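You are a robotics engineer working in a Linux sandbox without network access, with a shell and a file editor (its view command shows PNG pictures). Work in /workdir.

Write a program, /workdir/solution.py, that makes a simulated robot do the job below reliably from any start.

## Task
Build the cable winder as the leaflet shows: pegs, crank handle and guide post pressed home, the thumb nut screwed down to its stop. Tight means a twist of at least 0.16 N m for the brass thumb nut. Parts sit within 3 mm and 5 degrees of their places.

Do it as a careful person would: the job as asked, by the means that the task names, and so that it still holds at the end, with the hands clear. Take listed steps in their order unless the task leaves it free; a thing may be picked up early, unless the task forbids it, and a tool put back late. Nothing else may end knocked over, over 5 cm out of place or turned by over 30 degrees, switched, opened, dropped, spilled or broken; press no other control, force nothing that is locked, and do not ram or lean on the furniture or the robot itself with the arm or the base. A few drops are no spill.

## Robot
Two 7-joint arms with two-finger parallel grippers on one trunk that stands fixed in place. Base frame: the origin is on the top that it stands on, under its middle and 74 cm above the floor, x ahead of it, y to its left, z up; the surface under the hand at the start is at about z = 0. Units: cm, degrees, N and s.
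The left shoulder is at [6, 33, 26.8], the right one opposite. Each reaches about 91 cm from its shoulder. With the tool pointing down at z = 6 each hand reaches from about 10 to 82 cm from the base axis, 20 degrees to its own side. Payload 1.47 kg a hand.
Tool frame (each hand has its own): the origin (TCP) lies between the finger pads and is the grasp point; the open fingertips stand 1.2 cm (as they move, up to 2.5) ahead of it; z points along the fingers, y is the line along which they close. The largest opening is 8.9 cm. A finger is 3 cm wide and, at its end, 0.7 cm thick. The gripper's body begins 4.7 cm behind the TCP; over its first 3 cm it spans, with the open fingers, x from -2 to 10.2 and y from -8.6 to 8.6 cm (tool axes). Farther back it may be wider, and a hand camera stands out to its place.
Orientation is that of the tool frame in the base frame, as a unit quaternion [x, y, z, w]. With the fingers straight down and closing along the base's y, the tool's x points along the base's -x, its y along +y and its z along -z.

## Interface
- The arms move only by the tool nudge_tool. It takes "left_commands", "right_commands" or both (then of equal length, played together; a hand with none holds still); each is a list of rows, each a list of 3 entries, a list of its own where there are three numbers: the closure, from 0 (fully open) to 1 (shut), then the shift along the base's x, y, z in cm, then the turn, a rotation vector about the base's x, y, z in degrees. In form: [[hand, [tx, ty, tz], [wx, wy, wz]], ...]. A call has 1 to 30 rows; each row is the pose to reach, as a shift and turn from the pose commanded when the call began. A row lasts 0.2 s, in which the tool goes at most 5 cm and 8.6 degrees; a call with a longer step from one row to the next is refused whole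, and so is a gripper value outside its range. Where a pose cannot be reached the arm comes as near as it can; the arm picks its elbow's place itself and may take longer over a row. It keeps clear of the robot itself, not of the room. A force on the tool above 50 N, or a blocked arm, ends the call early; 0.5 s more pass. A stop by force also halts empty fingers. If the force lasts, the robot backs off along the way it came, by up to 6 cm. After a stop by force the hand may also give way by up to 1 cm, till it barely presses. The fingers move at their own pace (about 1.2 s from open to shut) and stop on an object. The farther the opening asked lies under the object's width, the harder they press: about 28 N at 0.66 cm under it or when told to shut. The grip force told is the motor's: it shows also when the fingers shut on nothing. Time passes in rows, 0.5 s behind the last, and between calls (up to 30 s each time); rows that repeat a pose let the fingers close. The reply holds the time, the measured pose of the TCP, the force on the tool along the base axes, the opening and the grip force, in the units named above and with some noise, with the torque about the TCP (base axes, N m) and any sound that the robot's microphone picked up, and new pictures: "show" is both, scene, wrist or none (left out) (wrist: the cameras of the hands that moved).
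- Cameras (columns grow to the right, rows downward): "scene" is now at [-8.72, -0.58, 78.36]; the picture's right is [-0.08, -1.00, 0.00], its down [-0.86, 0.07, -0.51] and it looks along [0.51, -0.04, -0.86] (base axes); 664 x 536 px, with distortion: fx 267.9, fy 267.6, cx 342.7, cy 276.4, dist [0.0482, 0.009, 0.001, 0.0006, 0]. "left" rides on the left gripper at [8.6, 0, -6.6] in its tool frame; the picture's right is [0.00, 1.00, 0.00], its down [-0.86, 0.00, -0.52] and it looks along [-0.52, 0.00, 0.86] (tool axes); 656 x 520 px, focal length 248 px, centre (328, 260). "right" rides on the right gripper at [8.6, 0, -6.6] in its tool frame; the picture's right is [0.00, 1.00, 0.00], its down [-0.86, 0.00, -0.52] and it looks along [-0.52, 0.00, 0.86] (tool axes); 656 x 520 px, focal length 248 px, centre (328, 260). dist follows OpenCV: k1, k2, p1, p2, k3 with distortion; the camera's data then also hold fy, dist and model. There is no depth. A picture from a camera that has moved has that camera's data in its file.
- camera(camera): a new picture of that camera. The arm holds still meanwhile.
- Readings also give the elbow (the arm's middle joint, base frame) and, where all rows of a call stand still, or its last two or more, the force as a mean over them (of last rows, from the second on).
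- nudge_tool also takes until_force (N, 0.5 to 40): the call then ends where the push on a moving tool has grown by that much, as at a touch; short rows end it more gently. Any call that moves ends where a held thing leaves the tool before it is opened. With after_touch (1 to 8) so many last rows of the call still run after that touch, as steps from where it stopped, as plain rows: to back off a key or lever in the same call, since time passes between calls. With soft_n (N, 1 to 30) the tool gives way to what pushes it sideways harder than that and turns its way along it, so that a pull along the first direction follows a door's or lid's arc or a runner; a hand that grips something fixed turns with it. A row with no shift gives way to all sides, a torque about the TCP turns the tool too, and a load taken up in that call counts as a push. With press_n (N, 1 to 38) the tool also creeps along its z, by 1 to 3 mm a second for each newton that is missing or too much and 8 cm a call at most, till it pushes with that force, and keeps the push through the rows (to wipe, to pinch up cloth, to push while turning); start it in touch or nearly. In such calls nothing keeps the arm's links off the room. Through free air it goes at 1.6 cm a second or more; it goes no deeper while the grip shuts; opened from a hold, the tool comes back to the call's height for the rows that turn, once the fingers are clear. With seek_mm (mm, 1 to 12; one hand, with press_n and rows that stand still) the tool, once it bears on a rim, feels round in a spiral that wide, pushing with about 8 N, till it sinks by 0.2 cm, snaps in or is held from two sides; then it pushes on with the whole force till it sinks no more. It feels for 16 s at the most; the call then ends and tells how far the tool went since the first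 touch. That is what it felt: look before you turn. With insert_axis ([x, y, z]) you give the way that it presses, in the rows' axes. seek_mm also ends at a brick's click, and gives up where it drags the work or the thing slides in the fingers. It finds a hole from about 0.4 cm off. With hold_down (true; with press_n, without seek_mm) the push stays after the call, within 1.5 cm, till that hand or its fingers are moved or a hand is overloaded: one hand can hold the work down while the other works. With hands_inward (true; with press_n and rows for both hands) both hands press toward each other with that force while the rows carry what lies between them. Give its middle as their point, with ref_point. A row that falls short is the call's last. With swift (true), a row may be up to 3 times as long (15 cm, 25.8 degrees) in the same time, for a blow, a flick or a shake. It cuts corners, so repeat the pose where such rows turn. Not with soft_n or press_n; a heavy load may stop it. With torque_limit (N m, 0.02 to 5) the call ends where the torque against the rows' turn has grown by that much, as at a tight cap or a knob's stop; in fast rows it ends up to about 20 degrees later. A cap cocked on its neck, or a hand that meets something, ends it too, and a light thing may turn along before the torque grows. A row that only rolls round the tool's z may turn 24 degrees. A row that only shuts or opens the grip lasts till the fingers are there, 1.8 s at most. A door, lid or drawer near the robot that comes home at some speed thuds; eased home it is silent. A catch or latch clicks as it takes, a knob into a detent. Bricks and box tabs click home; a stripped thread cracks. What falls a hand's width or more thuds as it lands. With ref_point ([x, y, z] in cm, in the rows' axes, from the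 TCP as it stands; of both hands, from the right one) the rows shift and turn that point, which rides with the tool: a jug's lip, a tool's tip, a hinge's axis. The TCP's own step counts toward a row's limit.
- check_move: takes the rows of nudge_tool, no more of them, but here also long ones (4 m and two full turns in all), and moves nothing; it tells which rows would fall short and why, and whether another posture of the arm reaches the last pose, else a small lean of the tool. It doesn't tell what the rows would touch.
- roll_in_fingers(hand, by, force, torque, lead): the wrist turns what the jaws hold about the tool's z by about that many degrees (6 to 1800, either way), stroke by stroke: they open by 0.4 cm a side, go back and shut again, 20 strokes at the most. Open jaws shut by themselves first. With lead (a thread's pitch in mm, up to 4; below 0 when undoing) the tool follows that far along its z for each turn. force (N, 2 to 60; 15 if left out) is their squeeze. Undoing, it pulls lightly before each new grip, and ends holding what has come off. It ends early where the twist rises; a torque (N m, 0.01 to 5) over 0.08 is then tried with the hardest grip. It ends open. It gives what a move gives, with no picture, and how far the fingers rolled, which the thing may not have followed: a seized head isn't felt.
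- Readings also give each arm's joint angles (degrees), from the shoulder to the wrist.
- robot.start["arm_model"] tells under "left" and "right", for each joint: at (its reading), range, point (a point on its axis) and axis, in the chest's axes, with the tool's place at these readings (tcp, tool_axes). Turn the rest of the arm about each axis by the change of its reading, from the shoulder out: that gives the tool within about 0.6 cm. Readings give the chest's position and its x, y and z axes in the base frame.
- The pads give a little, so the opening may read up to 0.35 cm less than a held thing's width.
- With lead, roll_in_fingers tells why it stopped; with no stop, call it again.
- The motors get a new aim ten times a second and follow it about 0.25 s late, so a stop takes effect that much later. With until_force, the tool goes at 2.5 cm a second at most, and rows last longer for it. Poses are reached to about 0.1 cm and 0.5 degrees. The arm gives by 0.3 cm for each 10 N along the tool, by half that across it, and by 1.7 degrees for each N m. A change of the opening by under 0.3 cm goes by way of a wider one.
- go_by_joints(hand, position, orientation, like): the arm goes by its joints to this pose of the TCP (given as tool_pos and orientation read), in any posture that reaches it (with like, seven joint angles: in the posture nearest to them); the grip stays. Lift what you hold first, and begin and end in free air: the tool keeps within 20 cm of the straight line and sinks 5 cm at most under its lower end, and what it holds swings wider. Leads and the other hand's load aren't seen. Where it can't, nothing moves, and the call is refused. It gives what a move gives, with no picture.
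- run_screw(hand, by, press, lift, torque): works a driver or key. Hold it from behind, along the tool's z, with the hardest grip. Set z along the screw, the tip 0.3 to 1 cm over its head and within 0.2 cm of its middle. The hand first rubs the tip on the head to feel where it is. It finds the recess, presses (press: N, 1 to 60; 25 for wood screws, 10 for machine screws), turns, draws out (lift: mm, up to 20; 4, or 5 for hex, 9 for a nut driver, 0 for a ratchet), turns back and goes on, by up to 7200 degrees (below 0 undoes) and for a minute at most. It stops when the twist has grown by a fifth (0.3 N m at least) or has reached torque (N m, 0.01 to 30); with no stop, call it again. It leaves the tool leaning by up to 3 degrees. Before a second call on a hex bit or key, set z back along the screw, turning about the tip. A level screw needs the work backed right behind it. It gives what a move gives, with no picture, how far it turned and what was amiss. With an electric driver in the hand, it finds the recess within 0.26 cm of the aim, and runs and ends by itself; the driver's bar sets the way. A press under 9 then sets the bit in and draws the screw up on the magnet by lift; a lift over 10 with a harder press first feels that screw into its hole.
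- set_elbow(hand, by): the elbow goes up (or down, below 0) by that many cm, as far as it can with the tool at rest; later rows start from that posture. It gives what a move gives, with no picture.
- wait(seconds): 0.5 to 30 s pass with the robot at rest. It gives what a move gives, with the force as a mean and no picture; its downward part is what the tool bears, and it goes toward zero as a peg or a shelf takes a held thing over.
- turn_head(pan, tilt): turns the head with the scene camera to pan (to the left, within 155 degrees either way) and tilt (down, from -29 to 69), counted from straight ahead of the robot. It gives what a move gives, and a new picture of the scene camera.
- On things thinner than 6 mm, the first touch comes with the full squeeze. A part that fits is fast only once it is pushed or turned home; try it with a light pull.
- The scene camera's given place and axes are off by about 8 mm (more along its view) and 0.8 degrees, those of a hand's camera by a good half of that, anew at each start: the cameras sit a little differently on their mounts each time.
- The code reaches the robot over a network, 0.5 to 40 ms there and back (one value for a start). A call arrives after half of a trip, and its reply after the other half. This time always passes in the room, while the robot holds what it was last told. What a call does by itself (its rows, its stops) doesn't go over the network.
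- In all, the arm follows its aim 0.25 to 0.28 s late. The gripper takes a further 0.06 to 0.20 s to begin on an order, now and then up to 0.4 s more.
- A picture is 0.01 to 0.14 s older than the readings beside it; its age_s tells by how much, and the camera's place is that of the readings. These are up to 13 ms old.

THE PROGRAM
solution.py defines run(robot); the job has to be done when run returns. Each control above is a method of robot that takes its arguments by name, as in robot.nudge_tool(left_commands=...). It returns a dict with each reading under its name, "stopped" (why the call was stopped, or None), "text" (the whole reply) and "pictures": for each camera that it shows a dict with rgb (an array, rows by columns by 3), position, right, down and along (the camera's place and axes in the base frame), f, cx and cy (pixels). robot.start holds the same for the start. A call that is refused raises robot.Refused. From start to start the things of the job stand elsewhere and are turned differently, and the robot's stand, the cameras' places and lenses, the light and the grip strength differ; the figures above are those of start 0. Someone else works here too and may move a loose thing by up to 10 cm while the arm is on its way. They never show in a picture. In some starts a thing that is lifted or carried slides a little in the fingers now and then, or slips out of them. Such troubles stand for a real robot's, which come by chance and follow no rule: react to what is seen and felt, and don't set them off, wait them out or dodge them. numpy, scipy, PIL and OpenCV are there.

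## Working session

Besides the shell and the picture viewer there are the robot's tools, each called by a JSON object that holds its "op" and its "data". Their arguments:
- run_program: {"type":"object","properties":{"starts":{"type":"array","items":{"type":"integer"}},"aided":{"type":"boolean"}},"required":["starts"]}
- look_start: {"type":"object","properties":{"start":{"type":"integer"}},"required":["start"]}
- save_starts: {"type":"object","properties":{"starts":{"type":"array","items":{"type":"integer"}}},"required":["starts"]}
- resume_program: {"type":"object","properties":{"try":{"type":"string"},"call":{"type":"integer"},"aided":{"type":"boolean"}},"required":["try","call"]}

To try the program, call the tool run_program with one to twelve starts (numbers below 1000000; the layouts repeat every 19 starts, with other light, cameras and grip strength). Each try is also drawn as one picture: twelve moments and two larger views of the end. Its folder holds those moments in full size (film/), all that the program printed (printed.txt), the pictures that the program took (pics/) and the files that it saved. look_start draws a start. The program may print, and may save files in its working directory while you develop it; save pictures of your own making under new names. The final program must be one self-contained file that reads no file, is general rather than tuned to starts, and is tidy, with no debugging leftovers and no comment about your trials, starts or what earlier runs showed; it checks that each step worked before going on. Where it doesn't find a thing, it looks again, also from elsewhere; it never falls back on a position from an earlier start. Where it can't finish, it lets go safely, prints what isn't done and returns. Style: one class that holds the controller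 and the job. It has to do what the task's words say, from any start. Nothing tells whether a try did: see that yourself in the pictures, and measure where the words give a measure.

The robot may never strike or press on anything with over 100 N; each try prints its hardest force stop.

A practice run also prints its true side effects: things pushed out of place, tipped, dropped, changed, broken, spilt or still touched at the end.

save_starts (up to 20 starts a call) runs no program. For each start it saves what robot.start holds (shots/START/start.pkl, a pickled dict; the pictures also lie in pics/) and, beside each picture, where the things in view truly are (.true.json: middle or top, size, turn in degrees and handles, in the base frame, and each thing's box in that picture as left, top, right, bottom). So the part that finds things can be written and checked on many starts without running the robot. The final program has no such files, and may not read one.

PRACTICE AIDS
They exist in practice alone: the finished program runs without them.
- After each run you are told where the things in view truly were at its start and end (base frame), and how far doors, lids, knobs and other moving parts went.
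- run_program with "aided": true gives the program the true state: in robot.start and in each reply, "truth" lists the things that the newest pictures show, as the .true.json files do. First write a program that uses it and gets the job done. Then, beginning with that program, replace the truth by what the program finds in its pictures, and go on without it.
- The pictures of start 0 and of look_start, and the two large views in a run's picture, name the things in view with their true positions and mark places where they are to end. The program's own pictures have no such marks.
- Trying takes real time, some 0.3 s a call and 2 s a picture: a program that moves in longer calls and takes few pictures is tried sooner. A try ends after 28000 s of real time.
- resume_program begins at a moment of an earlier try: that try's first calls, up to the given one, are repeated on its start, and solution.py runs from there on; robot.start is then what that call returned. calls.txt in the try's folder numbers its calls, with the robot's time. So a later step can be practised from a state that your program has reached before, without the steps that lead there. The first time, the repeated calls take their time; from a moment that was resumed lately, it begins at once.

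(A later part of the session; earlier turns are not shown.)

View /workdir/v/mont_030.png

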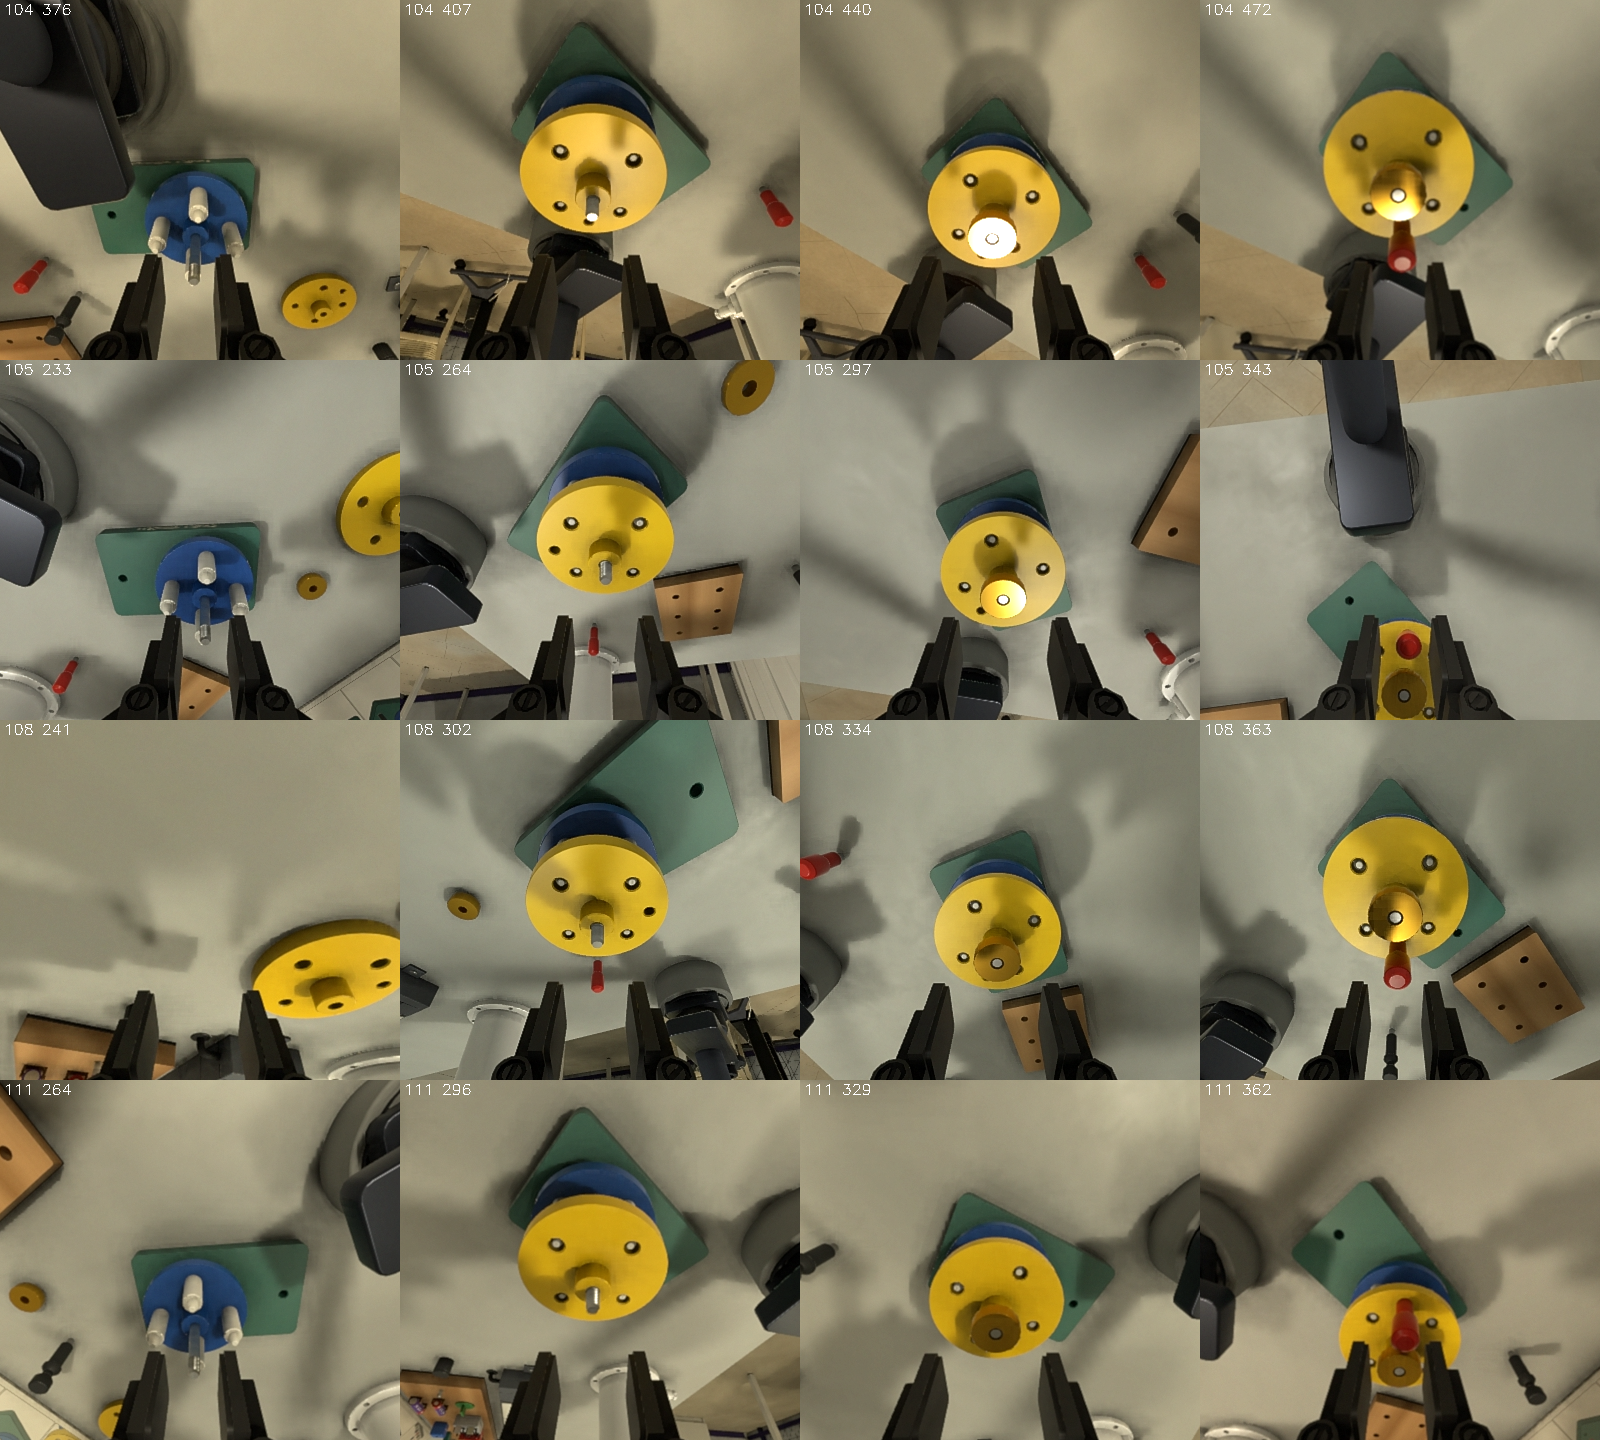

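{"op": "run_program", "data": {"starts": [114,115,116,117,118,119,120,5001,27183,314159,700007,999331]}}

```text
start 114: the program ran to its end; ended at 911 s after 423 calls; force stops 0; side effects: none; picture: runs/031_start114/film.png
truly, at the start (base frame, cm): winder foot middle [32.9, -4.5, 5.8], turned -105.0 degrees; orange bearing ring middle [21.5, 5.0, 0.6], turned -130.0 degrees; blue disc middle [18.6, 13.9, 1.6], turned 94.0 degrees; yellow disc middle [33.5, 13.2, 1.3], turned -67.0 degrees; winding peg middle [15.9, -20.3, 2.7], turned 177.0 degrees; winding peg middle [39.0, -16.5, 2.7], turned 4.0 degrees; winding peg middle [21.9, -21.5, 2.7], turned -85.0 degrees; winding peg middle [19.5, -30.3, 2.7], turned 29.0 degrees; brass thumb nut middle [28.7, 25.9, 0.7], turned 137.0 degrees; red crank handle middle [39.2, -31.5, 2.7], turned 130.0 degrees; black guide post middle [14.7, -5.5, 3.6], turned 97.0 degrees; cable winder leaflet middle [61.3, -5.7, 13.3], turned -89.0 degrees; peg block middle [31.5, -24.5, 0.9], turned -90.0 degrees; black fuse cap middle [41.5, 28.5, 1.3], turned 90.0 degrees; purple cell middle [43.9, 41.5, 3.5], turned -90.0 degrees; green blanking plug middle [39.8, 42.0, 2.4], turned 90.0 degrees
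truly, at the end (base frame, cm): winder foot middle [32.9, -4.4, 5.8], turned -105.0 degrees; blue disc middle [33.6, -2.1, 4.6], turned 75.0 degrees; yellow disc middle [33.6, -2.1, 8.9], turned -106.0 degrees; winding peg middle [36.5, -2.9, 5.9], turned -153.0 degrees; winding peg middle [32.9, -5.0, 5.9], turned -71.0 degrees; winding peg middle [30.7, -1.3, 5.9], turned 91.0 degrees; brass thumb nut middle [33.6, -2.1, 10.9], turned 98.0 degrees; red crank handle middle [30.6, -3.8, 10.4], turned 175.0 degrees; black guide post middle [31.4, -10.2, 4.2], turned 67.0 degrees; silver battery charger middle [39.8, 51.0, 3.4], turned 90.0 degrees; plug block middle [42.8, 56.0, 1.8], turned -90.0 degrees; green blanking plug middle [39.8, 42.0, 2.4], turned 90.0 degrees; purple cell middle [43.9, 41.5, 3.5], turned -90.0 degrees; purple cell middle [47.7, 41.5, 3.5], turned 90.0 degrees; ceramic fuse middle [42.8, 35.5, 2.0], turned 90.0 degrees; charging bar leaflet middle [62.8, 54.0, 13.3], turned -90.0 degrees
The ring is mounted.
The blue is mounted.
The peg is mounted.
The peg is mounted.
The peg is mounted.
Trouble: the right hand was stopped in row 14 (right hand): the held thing left the tool; the commanded pose is now the measured one.
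The peg is mounted.
Trouble: the left hand was stopped in row 10 (left hand): the held thing left the tool; the commanded pose is now the measured one.
The yellow is mounted.
The nut is mounted.
The handle is mounted.
The post is mounted.
The cable winder is built.

start 115: the program ran to its end; ended at 747 s after 338 calls; force stops 0; side effects: none; picture: runs/031_start115/film.png
truly, at the start (base frame, cm): winder foot middle [22.6, -1.8, 5.8], turned -97.0 degrees; orange bearing ring middle [34.1, 7.3, 0.6], turned 159.0 degrees; blue disc middle [18.8, 15.5, 1.6], turned 9.0 degrees; yellow disc middle [42.1, 17.7, 1.3], turned -140.0 degrees; winding peg middle [14.3, -22.8, 2.7], turned 157.0 degrees; winding peg middle [43.1, -17.7, 2.7], turned -173.0 degrees; winding peg middle [28.8, -13.1, 2.7], turned 119.0 degrees; winding peg middle [24.2, -33.8, 2.7], turned -85.0 degrees; brass thumb nut middle [47.4, -11.5, 0.7], turned -162.0 degrees; red crank handle middle [45.2, -30.3, 2.7], turned -128.0 degrees; black guide post middle [42.1, -11.6, 3.6], turned -120.0 degrees; cable winder leaflet middle [62.4, -4.0, 13.3], turned -90.0 degrees; peg block middle [31.5, -24.5, 0.9], turned -90.0 degrees; black fuse cap middle [41.5, 28.5, 1.3], turned 90.0 degrees; ceramic fuse middle [42.8, 35.5, 2.0], turned 90.0 degrees; purple cell middle [47.7, 41.5, 3.5], turned 90.0 degrees
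truly, at the end (base frame, cm): winder foot middle [22.6, -1.8, 5.8], turned -97.0 degrees; blue disc middle [22.9, 0.6, 4.6], turned -7.0 degrees; yellow disc middle [22.9, 0.6, 8.9], turned -97.0 degrees; winding peg middle [19.9, 1.0, 5.9], turned -123.0 degrees; winding peg middle [25.9, 0.3, 5.9], turned -138.0 degrees; winding peg middle [22.6, -2.3, 5.9], turned 125.0 degrees; brass thumb nut middle [22.9, 0.6, 10.9], turned -127.0 degrees; red crank handle middle [20.2, -1.4, 10.4], turned -75.0 degrees; black guide post middle [21.9, -7.7, 4.2], turned -98.0 degrees; silver battery charger middle [39.8, 51.0, 3.4], turned 90.0 degrees; plug block middle [42.8, 56.0, 1.8], turned -90.0 degrees; green blanking plug middle [39.8, 42.0, 2.4], turned 90.0 degrees; purple cell middle [43.9, 41.5, 3.5], turned -90.0 degrees; purple cell middle [47.7, 41.5, 3.5], turned 90.0 degrees; charging bar leaflet middle [62.8, 54.0, 13.3], turned -90.0 degrees; black fuse cap middle [41.5, 28.5, 1.3], turned 90.0 degrees
The ring is mounted.
The blue is mounted.
The peg is mounted.
The peg is mounted.
The peg is mounted.
The peg is mounted.
The yellow is mounted.
The nut is mounted.
The handle is mounted.
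The post is mounted.
The cable winder is built.

start 116: the program ran to its end; ended at 775 s after 368 calls; force stops 0; side effects: none; picture: runs/031_start116/film.png
truly, at the start (base frame, cm): winder foot middle [12.8, -2.8, 5.8], turned 93.0 degrees; orange bearing ring middle [30.5, 1.6, 0.6], turned 98.0 degrees; blue disc middle [14.9, 18.6, 1.6], turned 145.0 degrees; yellow disc middle [35.4, 21.9, 1.3], turned 103.0 degrees; winding peg middle [44.5, -18.8, 2.7], turned 133.0 degrees; winding peg middle [26.4, 5.7, 2.7], turned -148.0 degrees; winding peg middle [25.7, 22.7, 2.7], turned -40.0 degrees; winding peg middle [39.9, 2.0, 2.7], turned 31.0 degrees; brass thumb nut middle [24.7, -34.4, 0.7], turned -103.0 degrees; red crank handle middle [34.7, -22.9, 2.7], turned 141.0 degrees; black guide post middle [37.2, -4.9, 3.6], turned -104.0 degrees; cable winder leaflet middle [56.1, 6.0, 13.3], turned -91.0 degrees; peg block middle [26.5, -19.5, 0.9], turned -90.0 degrees; black fuse cap middle [36.5, 33.5, 1.3], turned 90.0 degrees; ceramic fuse middle [37.8, 40.5, 2.0], turned 90.0 degrees
truly, at the end (base frame, cm): winder foot middle [12.8, -2.8, 5.8], turned 93.0 degrees; blue disc middle [12.9, -5.2, 4.6], turned 93.0 degrees; yellow disc middle [12.9, -5.2, 8.9], turned 94.0 degrees; winding peg middle [12.7, -2.2, 5.9], turned -166.0 degrees; winding peg middle [15.9, -5.0, 5.9], turned -171.0 degrees; winding peg middle [13.1, -8.2, 5.9], turned -97.0 degrees; winding peg middle [9.9, -5.4, 5.9], turned -18.0 degrees; brass thumb nut middle [12.9, -5.2, 10.9], turned -118.0 degrees; red crank handle middle [15.2, -2.6, 10.4], turned -168.0 degrees; black guide post middle [12.5, 3.2, 4.2], turned -132.0 degrees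; silver battery charger middle [34.8, 56.0, 3.4], turned 90.0 degrees; green blanking plug middle [34.8, 47.0, 2.4], turned 90.0 degrees; purple cell middle [38.9, 46.5, 3.5], turned -90.0 degrees; plug block middle [37.8, 61.0, 1.8], turned -90.0 degrees; purple cell middle [42.7, 46.5, 3.5], turned 90.0 degrees; charging bar leaflet middle [57.9, 59.0, 13.3], turned -90.0 degrees
The ring is mounted.
The blue is mounted.
The peg is mounted.
The peg is mounted.
The peg is mounted.
The peg is mounted.
The yellow is mounted.
The nut is mounted.
The handle is mounted.
Trouble: the right hand was stopped in row 1 (right hand): the held thing left the tool; the commanded pose is now the measured one.
The post is mounted.
The cable winder is built.

start 117: the program ran to its end; ended at 823 s after 373 calls; force stops 0; side effects: none; picture: runs/031_start117/film.png
truly, at the start (base frame, cm): winder foot middle [23.4, 1.5, 5.8], turned 176.0 degrees; orange bearing ring middle [43.0, -0.2, 0.6], turned 53.0 degrees; blue disc middle [16.6, 17.3, 1.6], turned 8.0 degrees; yellow disc middle [35.9, 23.0, 1.3], turned -115.0 degrees; winding peg middle [9.8, -10.9, 2.7], turned -130.0 degrees; winding peg middle [34.3, -3.1, 2.7], turned -18.0 degrees; winding peg middle [15.2, -9.5, 2.7], turned 14.0 degrees; winding peg middle [28.5, 9.7, 2.7], turned -58.0 degrees; brass thumb nut middle [40.0, -26.1, 0.7], turned 173.0 degrees; red crank handle middle [44.3, -14.7, 2.7], turned 132.0 degrees; black guide post middle [29.7, -25.8, 0.9], turned -7.0 degrees; cable winder leaflet middle [57.4, 1.0, 13.3], turned -90.0 degrees; peg block middle [30.9, -14.9, 0.9], turned -87.0 degrees; light switch rocker middle [68.5, -42.0, 45.3], turned to 7.0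 degrees (shut -7.0, open 7.0); black fuse cap middle [36.5, 33.5, 1.3], turned 90.0 degrees
truly, at the end (base frame, cm): winder foot middle [23.4, 1.6, 5.8], turned 177.0 degrees; blue disc middle [25.8, 1.4, 4.6], turned -5.0 degrees; yellow disc middle [25.8, 1.4, 8.9], turned 176.0 degrees; winding peg middle [22.9, 1.7, 5.9], turned -134.0 degrees; winding peg middle [25.6, -1.6, 5.9], turned -23.0 degrees; winding peg middle [28.8, 1.2, 5.9], turned 38.0 degrees; brass thumb nut middle [25.8, 1.4, 10.9], turned 164.0 degrees; red crank handle middle [23.6, 4.0, 10.4], turned 174.0 degrees; black guide post middle [17.5, 2.0, 4.2], turned 21.0 degrees; silver battery charger middle [34.8, 56.0, 3.4], turned 90.0 degrees; green blanking plug middle [34.8, 47.0, 2.4], turned 90.0 degrees; purple cell middle [38.9, 46.5, 3.5], turned -90.0 degrees; plug block middle [37.8, 61.0, 1.8], turned -90.0 degrees; purple cell middle [42.7, 46.5, 3.5], turned 90.0 degrees; ceramic fuse middle [37.8, 40.5, 2.0], turned 90.0 degrees; charging bar leaflet middle [57.8, 59.0, 13.3], turned -90.0 degrees
truly, parts that move: light switch rocker turns from -7 (shut) to 7 (open) degrees: 7 at the start, 7 to 7 on the way, 7 at the end
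The ring is mounted.
The blue is mounted.
The peg is mounted.
The peg is mounted.
The peg is mounted.
The peg is mounted.
Trouble: the left hand was stopped in row 10 (left hand): the held thing left the tool; the commanded pose is now the measured one.
The yellow is mounted.
The nut is mounted.
The handle is mounted.
The post is mounted.
The cable winder is built.

start 118: the program ran to its end; ended at 825 s after 361 calls; force stops 0; side effects: none; picture: runs/031_start118/film.png
truly, at the start (base frame, cm): winder foot middle [25.1, 1.1, 5.8], turned -100.0 degrees; orange bearing ring middle [46.2, 2.9, 0.6], turned -130.0 degrees; blue disc middle [26.1, 23.3, 1.6], turned 0.0 degrees; yellow disc middle [43.4, 13.3, 1.3], turned 123.0 degrees; winding peg middle [36.8, -3.4, 2.7], turned 94.0 degrees; winding peg middle [23.2, -36.9, 2.7], turned -179.0 degrees; winding peg middle [43.4, -4.6, 2.7], turned 159.0 degrees; winding peg middle [13.1, -8.9, 2.7], turned -87.0 degrees; brass thumb nut middle [17.8, -12.9, 0.7], turned 176.0 degrees; red crank handle middle [13.2, -15.4, 2.7], turned -4.0 degrees; black guide post middle [45.8, -24.6, 3.6], turned -134.0 degrees; peg block middle [31.5, -19.5, 0.9], turned -90.0 degrees; black fuse cap middle [41.5, 33.5, 1.3], turned 90.0 degrees; cable winder leaflet middle [62.3, 0.7, 13.3], turned -92.0 degrees
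truly, at the end (base frame, cm): winder foot middle [25.1, 1.1, 5.8], turned -100.0 degrees; blue disc middle [25.6, 3.5, 4.6], turned -11.0 degrees; yellow disc middle [25.5, 3.5, 8.9], turned -100.0 degrees; winding peg middle [28.5, 2.9, 5.9], turned 108.0 degrees; winding peg middle [25.0, 0.6, 5.9], turned 170.0 degrees; winding peg middle [22.6, 4.1, 5.9], turned -162.0 degrees; winding peg middle [26.1, 6.4, 5.9], turned -98.0 degrees; brass thumb nut middle [25.5, 3.5, 10.9], turned -164.0 degrees; red crank handle middle [22.8, 1.6, 10.4], turned 11.0 degrees; black guide post middle [24.1, -4.8, 4.2], turned -84.0 degrees; silver battery charger middle [39.8, 56.0, 3.4], turned 90.0 degrees; green blanking plug middle [39.8, 47.0, 2.4], turned 90.0 degrees; purple cell middle [43.9, 46.5, 3.5], turned -90.0 degrees; plug block middle [42.8, 61.0, 1.8], turned -90.0 degrees; purple cell middle [47.7, 46.5, 3.5], turned 90.0 degrees; black fuse cap middle [41.5, 33.5, 1.3], turned 90.0 degrees
Trouble: the ring isn't where it was.
The ring is mounted.
The blue is mounted.
The peg is mounted.
The peg is mounted.
The peg is mounted.
The peg is mounted.
The yellow is mounted.
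The nut is mounted.
The handle is mounted.
The post is mounted.
The cable winder is built.

start 119: the program ran to its end; ended at 750 s after 361 calls; force stops 0; side effects: none; picture: runs/031_start119/film.png
truly, at the start (base frame, cm): winder foot middle [21.0, -36.2, 5.8], turned 180.0 degrees; orange bearing ring middle [36.6, -41.6, 0.6], turned -46.0 degrees; blue disc middle [14.5, -17.8, 1.6], turned -147.0 degrees; yellow disc middle [33.0, -13.9, 1.3], turned -179.0 degrees; winding peg middle [35.0, -21.6, 2.7], turned 160.0 degrees; winding peg middle [39.1, -36.1, 2.7], turned -45.0 degrees; winding peg middle [9.7, -59.7, 2.7], turned -35.0 degrees; winding peg middle [35.8, -29.9, 2.7], turned 9.0 degrees; brass thumb nut middle [45.7, -45.7, 0.7], turned 129.0 degrees; red crank handle middle [48.2, -33.3, 2.7], turned 176.0 degrees; black guide post middle [18.4, -44.8, 3.6], turned -148.0 degrees; black fuse cap middle [41.5, -1.5, 1.3], turned 90.0 degrees; ceramic fuse middle [42.8, 5.5, 2.0], turned 90.0 degrees; purple cell middle [43.9, 11.5, 3.5], turned -90.0 degrees; purple cell middle [47.7, 11.5, 3.5], turned 90.0 degrees; green blanking plug middle [39.8, 12.0, 2.4], turned 90.0 degrees
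truly, at the end (base frame, cm): winder foot middle [24.2, -37.3, 5.8], turned -175.0 degrees; orange bearing ring middle [26.6, -37.1, 2.4], turned -53.0 degrees; blue disc middle [26.6, -37.2, 4.6], turned -178.0 degrees; yellow disc middle [26.6, -37.2, 8.9], turned -178.0 degrees; winding peg middle [23.6, -37.3, 5.9], turned 115.0 degrees; winding peg middle [26.7, -40.2, 5.9], turned -61.0 degrees; winding peg middle [29.6, -37.1, 5.9], turned -5.0 degrees; brass thumb nut middle [26.6, -37.1, 10.9], turned 136.0 degrees; red crank handle middle [24.1, -34.9, 10.4], turned -179.0 degrees; black guide post middle [18.2, -37.9, 4.2], turned -132.0 degrees; peg block middle [31.5, -54.5, 0.9], turned -90.0 degrees; small parts block middle [33.0, 64.5, 1.0], turned -90.0 degrees; cable winder leaflet middle [61.3, -39.3, 13.3], turned -93.0 degrees; battery case middle [29.5, 88.0, 1.1], turned -90.0 degrees; plug block middle [42.8, 26.0, 1.8], turned -90.0 degrees; orange case lid middle [42.0, 88.0, 0.9], turned -90.0 degrees
The ring is mounted.
The blue is mounted.
The peg is mounted.
The peg is mounted.
The peg is mounted.
The peg is mounted.
The yellow is mounted.
The nut is mounted.
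The handle is mounted.
The post is mounted.
The cable winder is built.

start 120: the program ran to its end; ended at 796 s after 368 calls; force stops 0; side effects: none; picture: runs/031_start120/film.png
truly, at the start (base frame, cm): winder foot middle [25.6, 2.2, 5.8], turned 130.0 degrees; orange bearing ring middle [43.3, -1.4, 0.6], turned -176.0 degrees; blue disc middle [27.5, 24.3, 1.6], turned 161.0 degrees; yellow disc middle [41.8, 23.7, 1.3], turned -98.0 degrees; winding peg middle [39.3, -8.5, 2.7], turned -41.0 degrees; winding peg middle [43.8, -9.6, 2.7], turned 138.0 degrees; winding peg middle [37.3, -0.5, 2.7], turned 111.0 degrees; winding peg middle [41.6, -26.8, 2.7], turned 161.0 degrees; brass thumb nut middle [41.0, 10.7, 0.7], turned 171.0 degrees; red crank handle middle [47.8, -15.0, 2.7], turned -100.0 degrees; black guide post middle [22.9, -10.8, 3.6], turned 76.0 degrees; cable winder leaflet middle [62.6, -1.0, 13.3], turned -92.0 degrees; peg block middle [31.5, -19.5, 0.9], turned -90.0 degrees; black fuse cap middle [41.5, 33.5, 1.3], turned 90.0 degrees; ceramic fuse middle [42.8, 40.5, 2.0], turned 90.0 degrees; purple cell middle [43.9, 46.5, 3.5], turned -90.0 degrees
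truly, at the end (base frame, cm): winder foot middle [25.6, 2.2, 5.8], turned 130.0 degrees; blue disc middle [27.1, 0.3, 4.6], turned 129.0 degrees; yellow disc middle [27.1, 0.3, 8.9], turned 129.0 degrees; winding peg middle [29.0, -2.0, 5.9], turned -36.0 degrees; winding peg middle [24.8, -1.6, 5.9], turned 128.0 degrees; winding peg middle [29.5, 2.2, 5.9], turned 123.0 degrees; winding peg middle [25.3, 2.6, 5.9], turned 166.0 degrees; brass thumb nut middle [27.1, 0.3, 10.9], turned 146.0 degrees; red crank handle middle [27.5, 3.8, 10.4], turned -61.0 degrees; black guide post middle [21.8, 6.9, 4.2], turned 86.0 degrees; silver battery charger middle [39.8, 56.0, 3.4], turned 90.0 degrees; green blanking plug middle [39.8, 47.0, 2.4], turned 90.0 degrees; purple cell middle [43.9, 46.5, 3.5], turned -90.0 degrees; plug block middle [42.8, 61.0, 1.8], turned -90.0 degrees; purple cell middle [47.7, 46.5, 3.5], turned 90.0 degrees; ceramic fuse middle [42.8, 40.5, 2.0], turned 90.0 degrees
The ring is mounted.
The blue is mounted.
The peg is mounted.
The peg is mounted.
The peg is mounted.
Trouble: the right hand was stopped in row 1 (right hand): the held thing left the tool; the commanded pose is now the measured one.
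The peg is mounted.
The yellow is mounted.
The nut is mounted.
The handle is mounted.
The post is mounted.
The cable winder is built.

start 5001: the program ran to its end; ended at 752 s after 359 calls; force stops 0; side effects: none; picture: runs/031_start5001/film.png
truly, at the start (base frame, cm): winder foot middle [25.1, 1.1, 5.8], turned -100.0 degrees; orange bearing ring middle [46.2, 2.9, 0.6], turned -130.0 degrees; blue disc middle [26.1, 23.3, 1.6], turned 0.0 degrees; yellow disc middle [43.4, 13.3, 1.3], turned 123.0 degrees; winding peg middle [36.8, -3.4, 2.7], turned 94.0 degrees; winding peg middle [23.2, -36.9, 2.7], turned -179.0 degrees; winding peg middle [43.4, -4.6, 2.7], turned 159.0 degrees; winding peg middle [13.1, -8.9, 2.7], turned -87.0 degrees; brass thumb nut middle [17.8, -12.9, 0.7], turned 176.0 degrees; red crank handle middle [13.2, -15.4, 2.7], turned -4.0 degrees; black guide post middle [45.8, -24.6, 3.6], turned -134.0 degrees; peg block middle [31.5, -19.5, 0.9], turned -90.0 degrees; cable winder leaflet middle [62.3, 0.7, 13.3], turned -92.0 degrees; black fuse cap middle [41.5, 33.5, 1.3], turned 90.0 degrees; ceramic fuse middle [42.8, 40.5, 2.0], turned 90.0 degrees
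truly, at the end (base frame, cm): winder foot middle [25.1, 1.1, 5.8], turned -100.0 degrees; blue disc middle [25.6, 3.5, 4.6], turned -12.0 degrees; yellow disc middle [25.5, 3.5, 8.9], turned -100.0 degrees; winding peg middle [22.6, 4.1, 5.9], turned 119.0 degrees; winding peg middle [25.0, 0.6, 5.9], turned 171.0 degrees; winding peg middle [28.5, 2.9, 5.9], turned 174.0 degrees; winding peg middle [26.2, 6.4, 5.9], turned -97.0 degrees; brass thumb nut middle [25.5, 3.5, 10.9], turned -169.0 degrees; red crank handle middle [22.7, 1.5, 10.4], turned 11.0 degrees; black guide post middle [24.2, -4.7, 4.2], turned -84.0 degrees; silver battery charger middle [39.8, 56.0, 3.4], turned 90.0 degrees; green blanking plug middle [39.8, 47.0, 2.4], turned 90.0 degrees; purple cell middle [43.9, 46.5, 3.5], turned -90.0 degrees; plug block middle [42.8, 61.0, 1.8], turned -90.0 degrees; purple cell middle [47.7, 46.5, 3.5], turned 90.0 degrees; black fuse cap middle [41.5, 33.5, 1.3], turned 90.0 degrees
Trouble: the ring isn't in the fingers.
The blue is mounted.
The peg is mounted.
The peg is mounted.
The peg is mounted.
The peg is mounted.
The yellow is mounted.
The nut is mounted.
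The handle is mounted.
The post is mounted.
The cable winder is built.

start 27183: the program ran to its end; ended at 788 s after 372 calls; force stops 0; side effects: none; picture: runs/031_start27183/film.png
truly, at the start (base frame, cm): winder foot middle [25.1, -1.7, 5.8], turned -85.0 degrees; orange bearing ring middle [10.6, 2.5, 0.6], turned 106.0 degrees; blue disc middle [17.2, 21.0, 1.6], turned 112.0 degrees; yellow disc middle [36.1, 24.4, 1.3], turned -107.0 degrees; winding peg middle [14.7, -11.1, 2.7], turned 174.0 degrees; winding peg middle [26.5, -31.5, 2.7], turned 42.0 degrees; winding peg middle [39.0, -16.6, 2.7], turned -52.0 degrees; brass thumb nut middle [27.0, 15.7, 0.7], turned 78.0 degrees; red crank handle middle [11.8, 8.8, 2.7], turned 32.0 degrees; black guide post middle [9.9, -15.2, 3.6], turned 100.0 degrees; peg block middle [26.5, -19.5, 0.9], turned -90.0 degrees; cable winder leaflet middle [58.2, 6.3, 13.3], turned -90.0 degrees; black fuse cap middle [36.5, 33.5, 1.3], turned 90.0 degrees
truly, at the end (base frame, cm): winder foot middle [25.1, -1.7, 5.8], turned -85.0 degrees; blue disc middle [24.9, 0.7, 4.6], turned 96.0 degrees; yellow disc middle [24.9, 0.7, 8.9], turned -85.0 degrees; winding peg middle [25.2, -2.3, 5.9], turned -166.0 degrees; winding peg middle [21.9, 0.4, 5.9], turned 9.0 degrees; winding peg middle [27.9, 1.0, 5.9], turned -20.0 degrees; brass thumb nut middle [24.9, 0.7, 10.9], turned 61.0 degrees; red crank handle middle [22.7, -1.9, 10.4], turned 8.0 degrees; black guide post middle [25.6, -7.8, 4.2], turned 30.0 degrees; silver battery charger middle [34.8, 56.0, 3.4], turned 90.0 degrees; green blanking plug middle [34.8, 47.0, 2.4], turned 90.0 degrees; purple cell middle [38.9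, 46.5, 3.5], turned -90.0 degrees; plug block middle [37.8, 61.0, 1.8], turned -90.0 degrees; purple cell middle [42.7, 46.5, 3.5], turned 90.0 degrees; ceramic fuse middle [37.8, 40.5, 2.0], turned 90.0 degrees; charging bar leaflet middle [57.8, 59.0, 13.3], turned -90.0 degrees
The ring is mounted.
The blue is mounted.
The peg is mounted.
The peg is mounted.
The peg is mounted.
The peg is mounted.
The yellow is mounted.
Trouble: the nut isn't where it was.
The nut is mounted.
The handle is mounted.
The post is mounted.
The cable winder is built.

start 314159: the program ran to its end; ended at 697 s after 347 calls; force stops 0; side effects: none; picture: runs/031_start314159/film.png
truly, at the start (base frame, cm): winder foot middle [25.1, -1.8, 5.8], turned -85.0 degrees; orange bearing ring middle [10.6, 2.5, 0.6], turned 106.0 degrees; blue disc middle [17.2, 21.0, 1.6], turned 112.0 degrees; yellow disc middle [36.1, 24.4, 1.3], turned -107.0 degrees; winding peg middle [14.7, -11.1, 2.7], turned 174.0 degrees; winding peg middle [26.5, -31.5, 2.7], turned 42.0 degrees; winding peg middle [39.0, -16.6, 2.7], turned -52.0 degrees; brass thumb nut middle [27.0, 15.7, 0.7], turned 78.0 degrees; red crank handle middle [11.8, 8.8, 2.7], turned 32.0 degrees; black guide post middle [9.9, -15.2, 3.6], turned 100.0 degrees; peg block middle [26.5, -19.5, 0.9], turned -90.0 degrees; cable winder leaflet middle [58.2, 6.3, 13.3], turned -90.0 degrees; black fuse cap middle [36.5, 33.5, 1.3], turned 90.0 degrees
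truly, at the end (base frame, cm): winder foot middle [25.1, -1.8, 5.8], turned -85.0 degrees; blue disc middle [24.9, 0.7, 4.6], turned 96.0 degrees; yellow disc middle [24.9, 0.7, 8.9], turned -85.0 degrees; winding peg middle [25.2, -2.3, 5.9], turned 176.0 degrees; winding peg middle [27.9, 1.0, 5.9], turned 92.0 degrees; winding peg middle [21.9, 0.3, 5.9], turned 9.0 degrees; brass thumb nut middle [24.9, 0.6, 10.9], turned 53.0 degrees; red crank handle middle [22.7, -2.0, 10.4], turned 49.0 degrees; black guide post middle [25.6, -7.8, 4.2], turned 43.0 degrees; silver battery charger middle [34.8, 56.0, 3.4], turned 90.0 degrees; green blanking plug middle [34.8, 47.0, 2.4], turned 90.0 degrees; purple cell middle [38.9, 46.5, 3.5], turned -90.0 degrees; plug block middle [37.8, 61.0, 1.8], turned -90.0 degrees; purple cell middle [42.7, 46.5, 3.5], turned 90.0 degrees; ceramic fuse middle [37.8, 40.5, 2.0], turned 90.0 degrees; charging bar leaflet middle [57.9, 59.0, 13.3], turned -90.0 degrees
The ring is mounted.
The blue is mounted.
The peg is mounted.
The peg is mounted.
The peg is mounted.
The peg is mounted.
The yellow is mounted.
The nut is mounted.
The handle is mounted.
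The post is mounted.
The cable winder is built.

start 700007: the program ran to its end; ended at 747 s after 378 calls; force stops 0; side effects: none; picture: runs/031_start700007/film.png
truly, at the start (base frame, cm): winder foot middle [12.9, 2.7, 5.8], turned -98.0 degrees; orange bearing ring middle [35.5, -12.2, 0.6], turned 76.0 degrees; blue disc middle [41.9, 5.1, 1.6], turned 29.0 degrees; yellow disc middle [29.4, 18.2, 1.3], turned 173.0 degrees; winding peg middle [29.5, -12.7, 2.7], turned 21.0 degrees; winding peg middle [48.6, -13.5, 2.7], turned -56.0 degrees; winding peg middle [49.0, -19.2, 2.7], turned -99.0 degrees; winding peg middle [11.1, -16.7, 2.7], turned 168.0 degrees; brass thumb nut middle [46.4, -31.5, 0.7], turned -82.0 degrees; red crank handle middle [17.2, -13.8, 2.7], turned -133.0 degrees; black guide post middle [23.1, -12.2, 3.6], turned -40.0 degrees; cable winder leaflet middle [61.9, -8.9, 13.3], turned -89.0 degrees; peg block middle [31.5, -24.5, 0.9], turned -90.0 degrees; black fuse cap middle [41.5, 28.5, 1.3], turned 90.0 degrees; ceramic fuse middle [42.8, 35.5, 2.0], turned 90.0 degrees
truly, at the end (base frame, cm): winder foot middle [13.0, 2.7, 5.8], turned -98.0 degrees; blue disc middle [13.3, 5.1, 4.6], turned -10.0 degrees; yellow disc middle [13.3, 5.1, 8.9], turned -100.0 degrees; winding peg middle [16.3, 4.6, 5.9], turned 13.0 degrees; winding peg middle [12.8, 2.2, 5.9], turned 23.0 degrees; brass thumb nut middle [13.3, 5.1, 10.9], turned -2.0 degrees; red crank handle middle [10.5, 3.2, 10.4], turned -132.0 degrees; black guide post middle [12.1, -3.3, 4.2], turned -49.0 degrees; silver battery charger middle [39.8, 51.0, 3.4], turned 90.0 degrees; plug block middle [42.8, 56.0, 1.8], turned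 -90.0 degrees; green blanking plug middle [39.8, 42.0, 2.4], turned 90.0 degrees; purple cell middle [43.9, 41.5, 3.5], turned -90.0 degrees; purple cell middle [47.7, 41.5, 3.5], turned 90.0 degrees; ceramic fuse middle [42.8, 35.5, 2.0], turned 90.0 degrees; charging bar leaflet middle [62.9, 54.0, 13.3], turned -90.0 degrees; black fuse cap middle [41.5, 28.5, 1.3], turned 90.0 degrees
The ring is mounted.
The blue is mounted.
The peg is mounted.
The peg is mounted.
The peg is mounted.
The peg is mounted.
The yellow is mounted.
The nut is mounted.
The handle is mounted.
The post is mounted.
The cable winder is built.

start 999331: the program ran to its end; ended at 764 s after 363 calls; force stops 0; side effects: none; picture: runs/031_start999331/film.png
truly, at the start (base frame, cm): winder foot middle [29.8, 2.1, 5.8], turned -89.0 degrees; orange bearing ring middle [38.8, 1.1, 0.6], turned 131.0 degrees; blue disc middle [18.8, 19.1, 1.6], turned -73.0 degrees; yellow disc middle [34.6, 20.0, 1.3], turned -33.0 degrees; winding peg middle [38.7, -13.1, 2.7], turned 131.0 degrees; winding peg middle [2.3, -11.3, 2.7], turned 179.0 degrees; winding peg middle [34.6, -25.8, 2.7], turned -31.0 degrees; winding peg middle [38.0, -5.5, 2.7], turned -174.0 degrees; brass thumb nut middle [43.7, -7.6, 0.7], turned -72.0 degrees; red crank handle middle [13.5, -2.1, 2.7], turned 173.0 degrees; black guide post middle [9.1, -9.9, 3.6], turned 161.0 degrees; cable winder leaflet middle [57.7, -9.6, 13.3], turned -89.0 degrees; peg block middle [26.5, -19.5, 0.9], turned -90.0 degrees; black fuse cap middle [36.5, 33.5, 1.3], turned 90.0 degrees; ceramic fuse middle [37.8, 40.5, 2.0], turned 90.0 degrees
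truly, at the end (base frame, cm): winder foot middle [29.8, 2.2, 5.8], turned -89.0 degrees; blue disc middle [29.8, 4.6, 4.6], turned -88.0 degrees; yellow disc middle [29.8, 4.6, 8.9], turned -89.0 degrees; winding peg middle [32.8, 4.7, 5.9], turned 144.0 degrees; winding peg middle [29.9, 1.6, 5.9], turned 133.0 degrees; winding peg middle [26.8, 4.5, 5.9], turned 139.0 degrees; brass thumb nut middle [29.8, 4.6, 10.9], turned -77.0 degrees; red crank handle middle [27.4, 2.1, 10.4], turned -177.0 degrees; black guide post middle [30.0, -3.9, 4.2], turned -167.0 degrees; silver battery charger middle [34.8, 56.0, 3.4], turned 90.0 degrees; green blanking plug middle [34.8, 47.0, 2.4], turned 90.0 degrees; purple cell middle [38.9, 46.5, 3.5], turned -90.0 degrees; plug block middle [37.8, 61.0, 1.8], turned -90.0 degrees; purple cell middle [42.7, 46.5, 3.5], turned 90.0 degrees; ceramic fuse middle [37.8, 40.5, 2.0], turned 90.0 degrees; charging bar leaflet middle [57.8, 59.0, 13.3], turned -90.0 degrees
The ring is mounted.
The blue is mounted.
Trouble: the left hand fell short.
The peg is mounted.
The peg is mounted.
The peg is mounted.
The peg is mounted.
The yellow is mounted.
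The nut is mounted.
The handle is mounted.
The post is mounted.
The cable winder is built.
```

```bash
cd /workdir && cat > mont2.py <<'EOF'
import sys,glob,cv2,numpy as np
tiles=[]
for arg in sys.argv[2:]:
    start,i=arg.split(':')
    num=lambda p:int(p.split('/')[-1].split('_')[0])
    pics=sorted((p for p in glob.glob(f'runs/{sys.argv[1]}_start{start}/pics/*.png') if 'scene' not in p),key=num)
    im=cv2.imread(pics[int(i)]); h,w=im.shape[:2]
    im=im[h//2-230:h//2+170,w//2-200:w//2+200].copy()
    im=np.clip(im*(160/np.percentile(im,85)),0,255).astype(np.uint8)
    cv2.putText(im,f'{start} {num(pics[int(i)])}',(3,14),0,.5,(255,255,255),1); tiles.append(im)
while len(tiles)%4: tiles.append(tiles[0]*0)
cv2.imwrite('v/mont.png',np.vstack([np.hstack(tiles[i:i+4]) for i in range(0,len(tiles),4)]))
EOF
ls runs/031_start5001/pics/*.png | head -30 | xargs -n1 basename | tr '\n' ' '
python3 mont2.py 031 114:-19 115:-19 117:-19 119:-19 27183:-28 314159:-19 700007:-19 999331:-19 5001:13 5001:14 5001:15 5001:16 5001:17 5001:18 5001:19 5001:20
```

```text
000_left.png 000_right.png 000_scene.png 011_right.png 014_right.png 018_right.png 022_right.png 028_left.png 032_left.png 035_left.png 039_left.png 046_left.png 049_left.png 055_left.png 060_left.png 063_left.png 082_left.png 085_left.png 089_left.png 092_left.png 099_right.png 102_right.png 106_right.png 109_right.png 114_right.png 117_right.png 122_right.png 127_right.png 130_right.png 141_right.png 
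```

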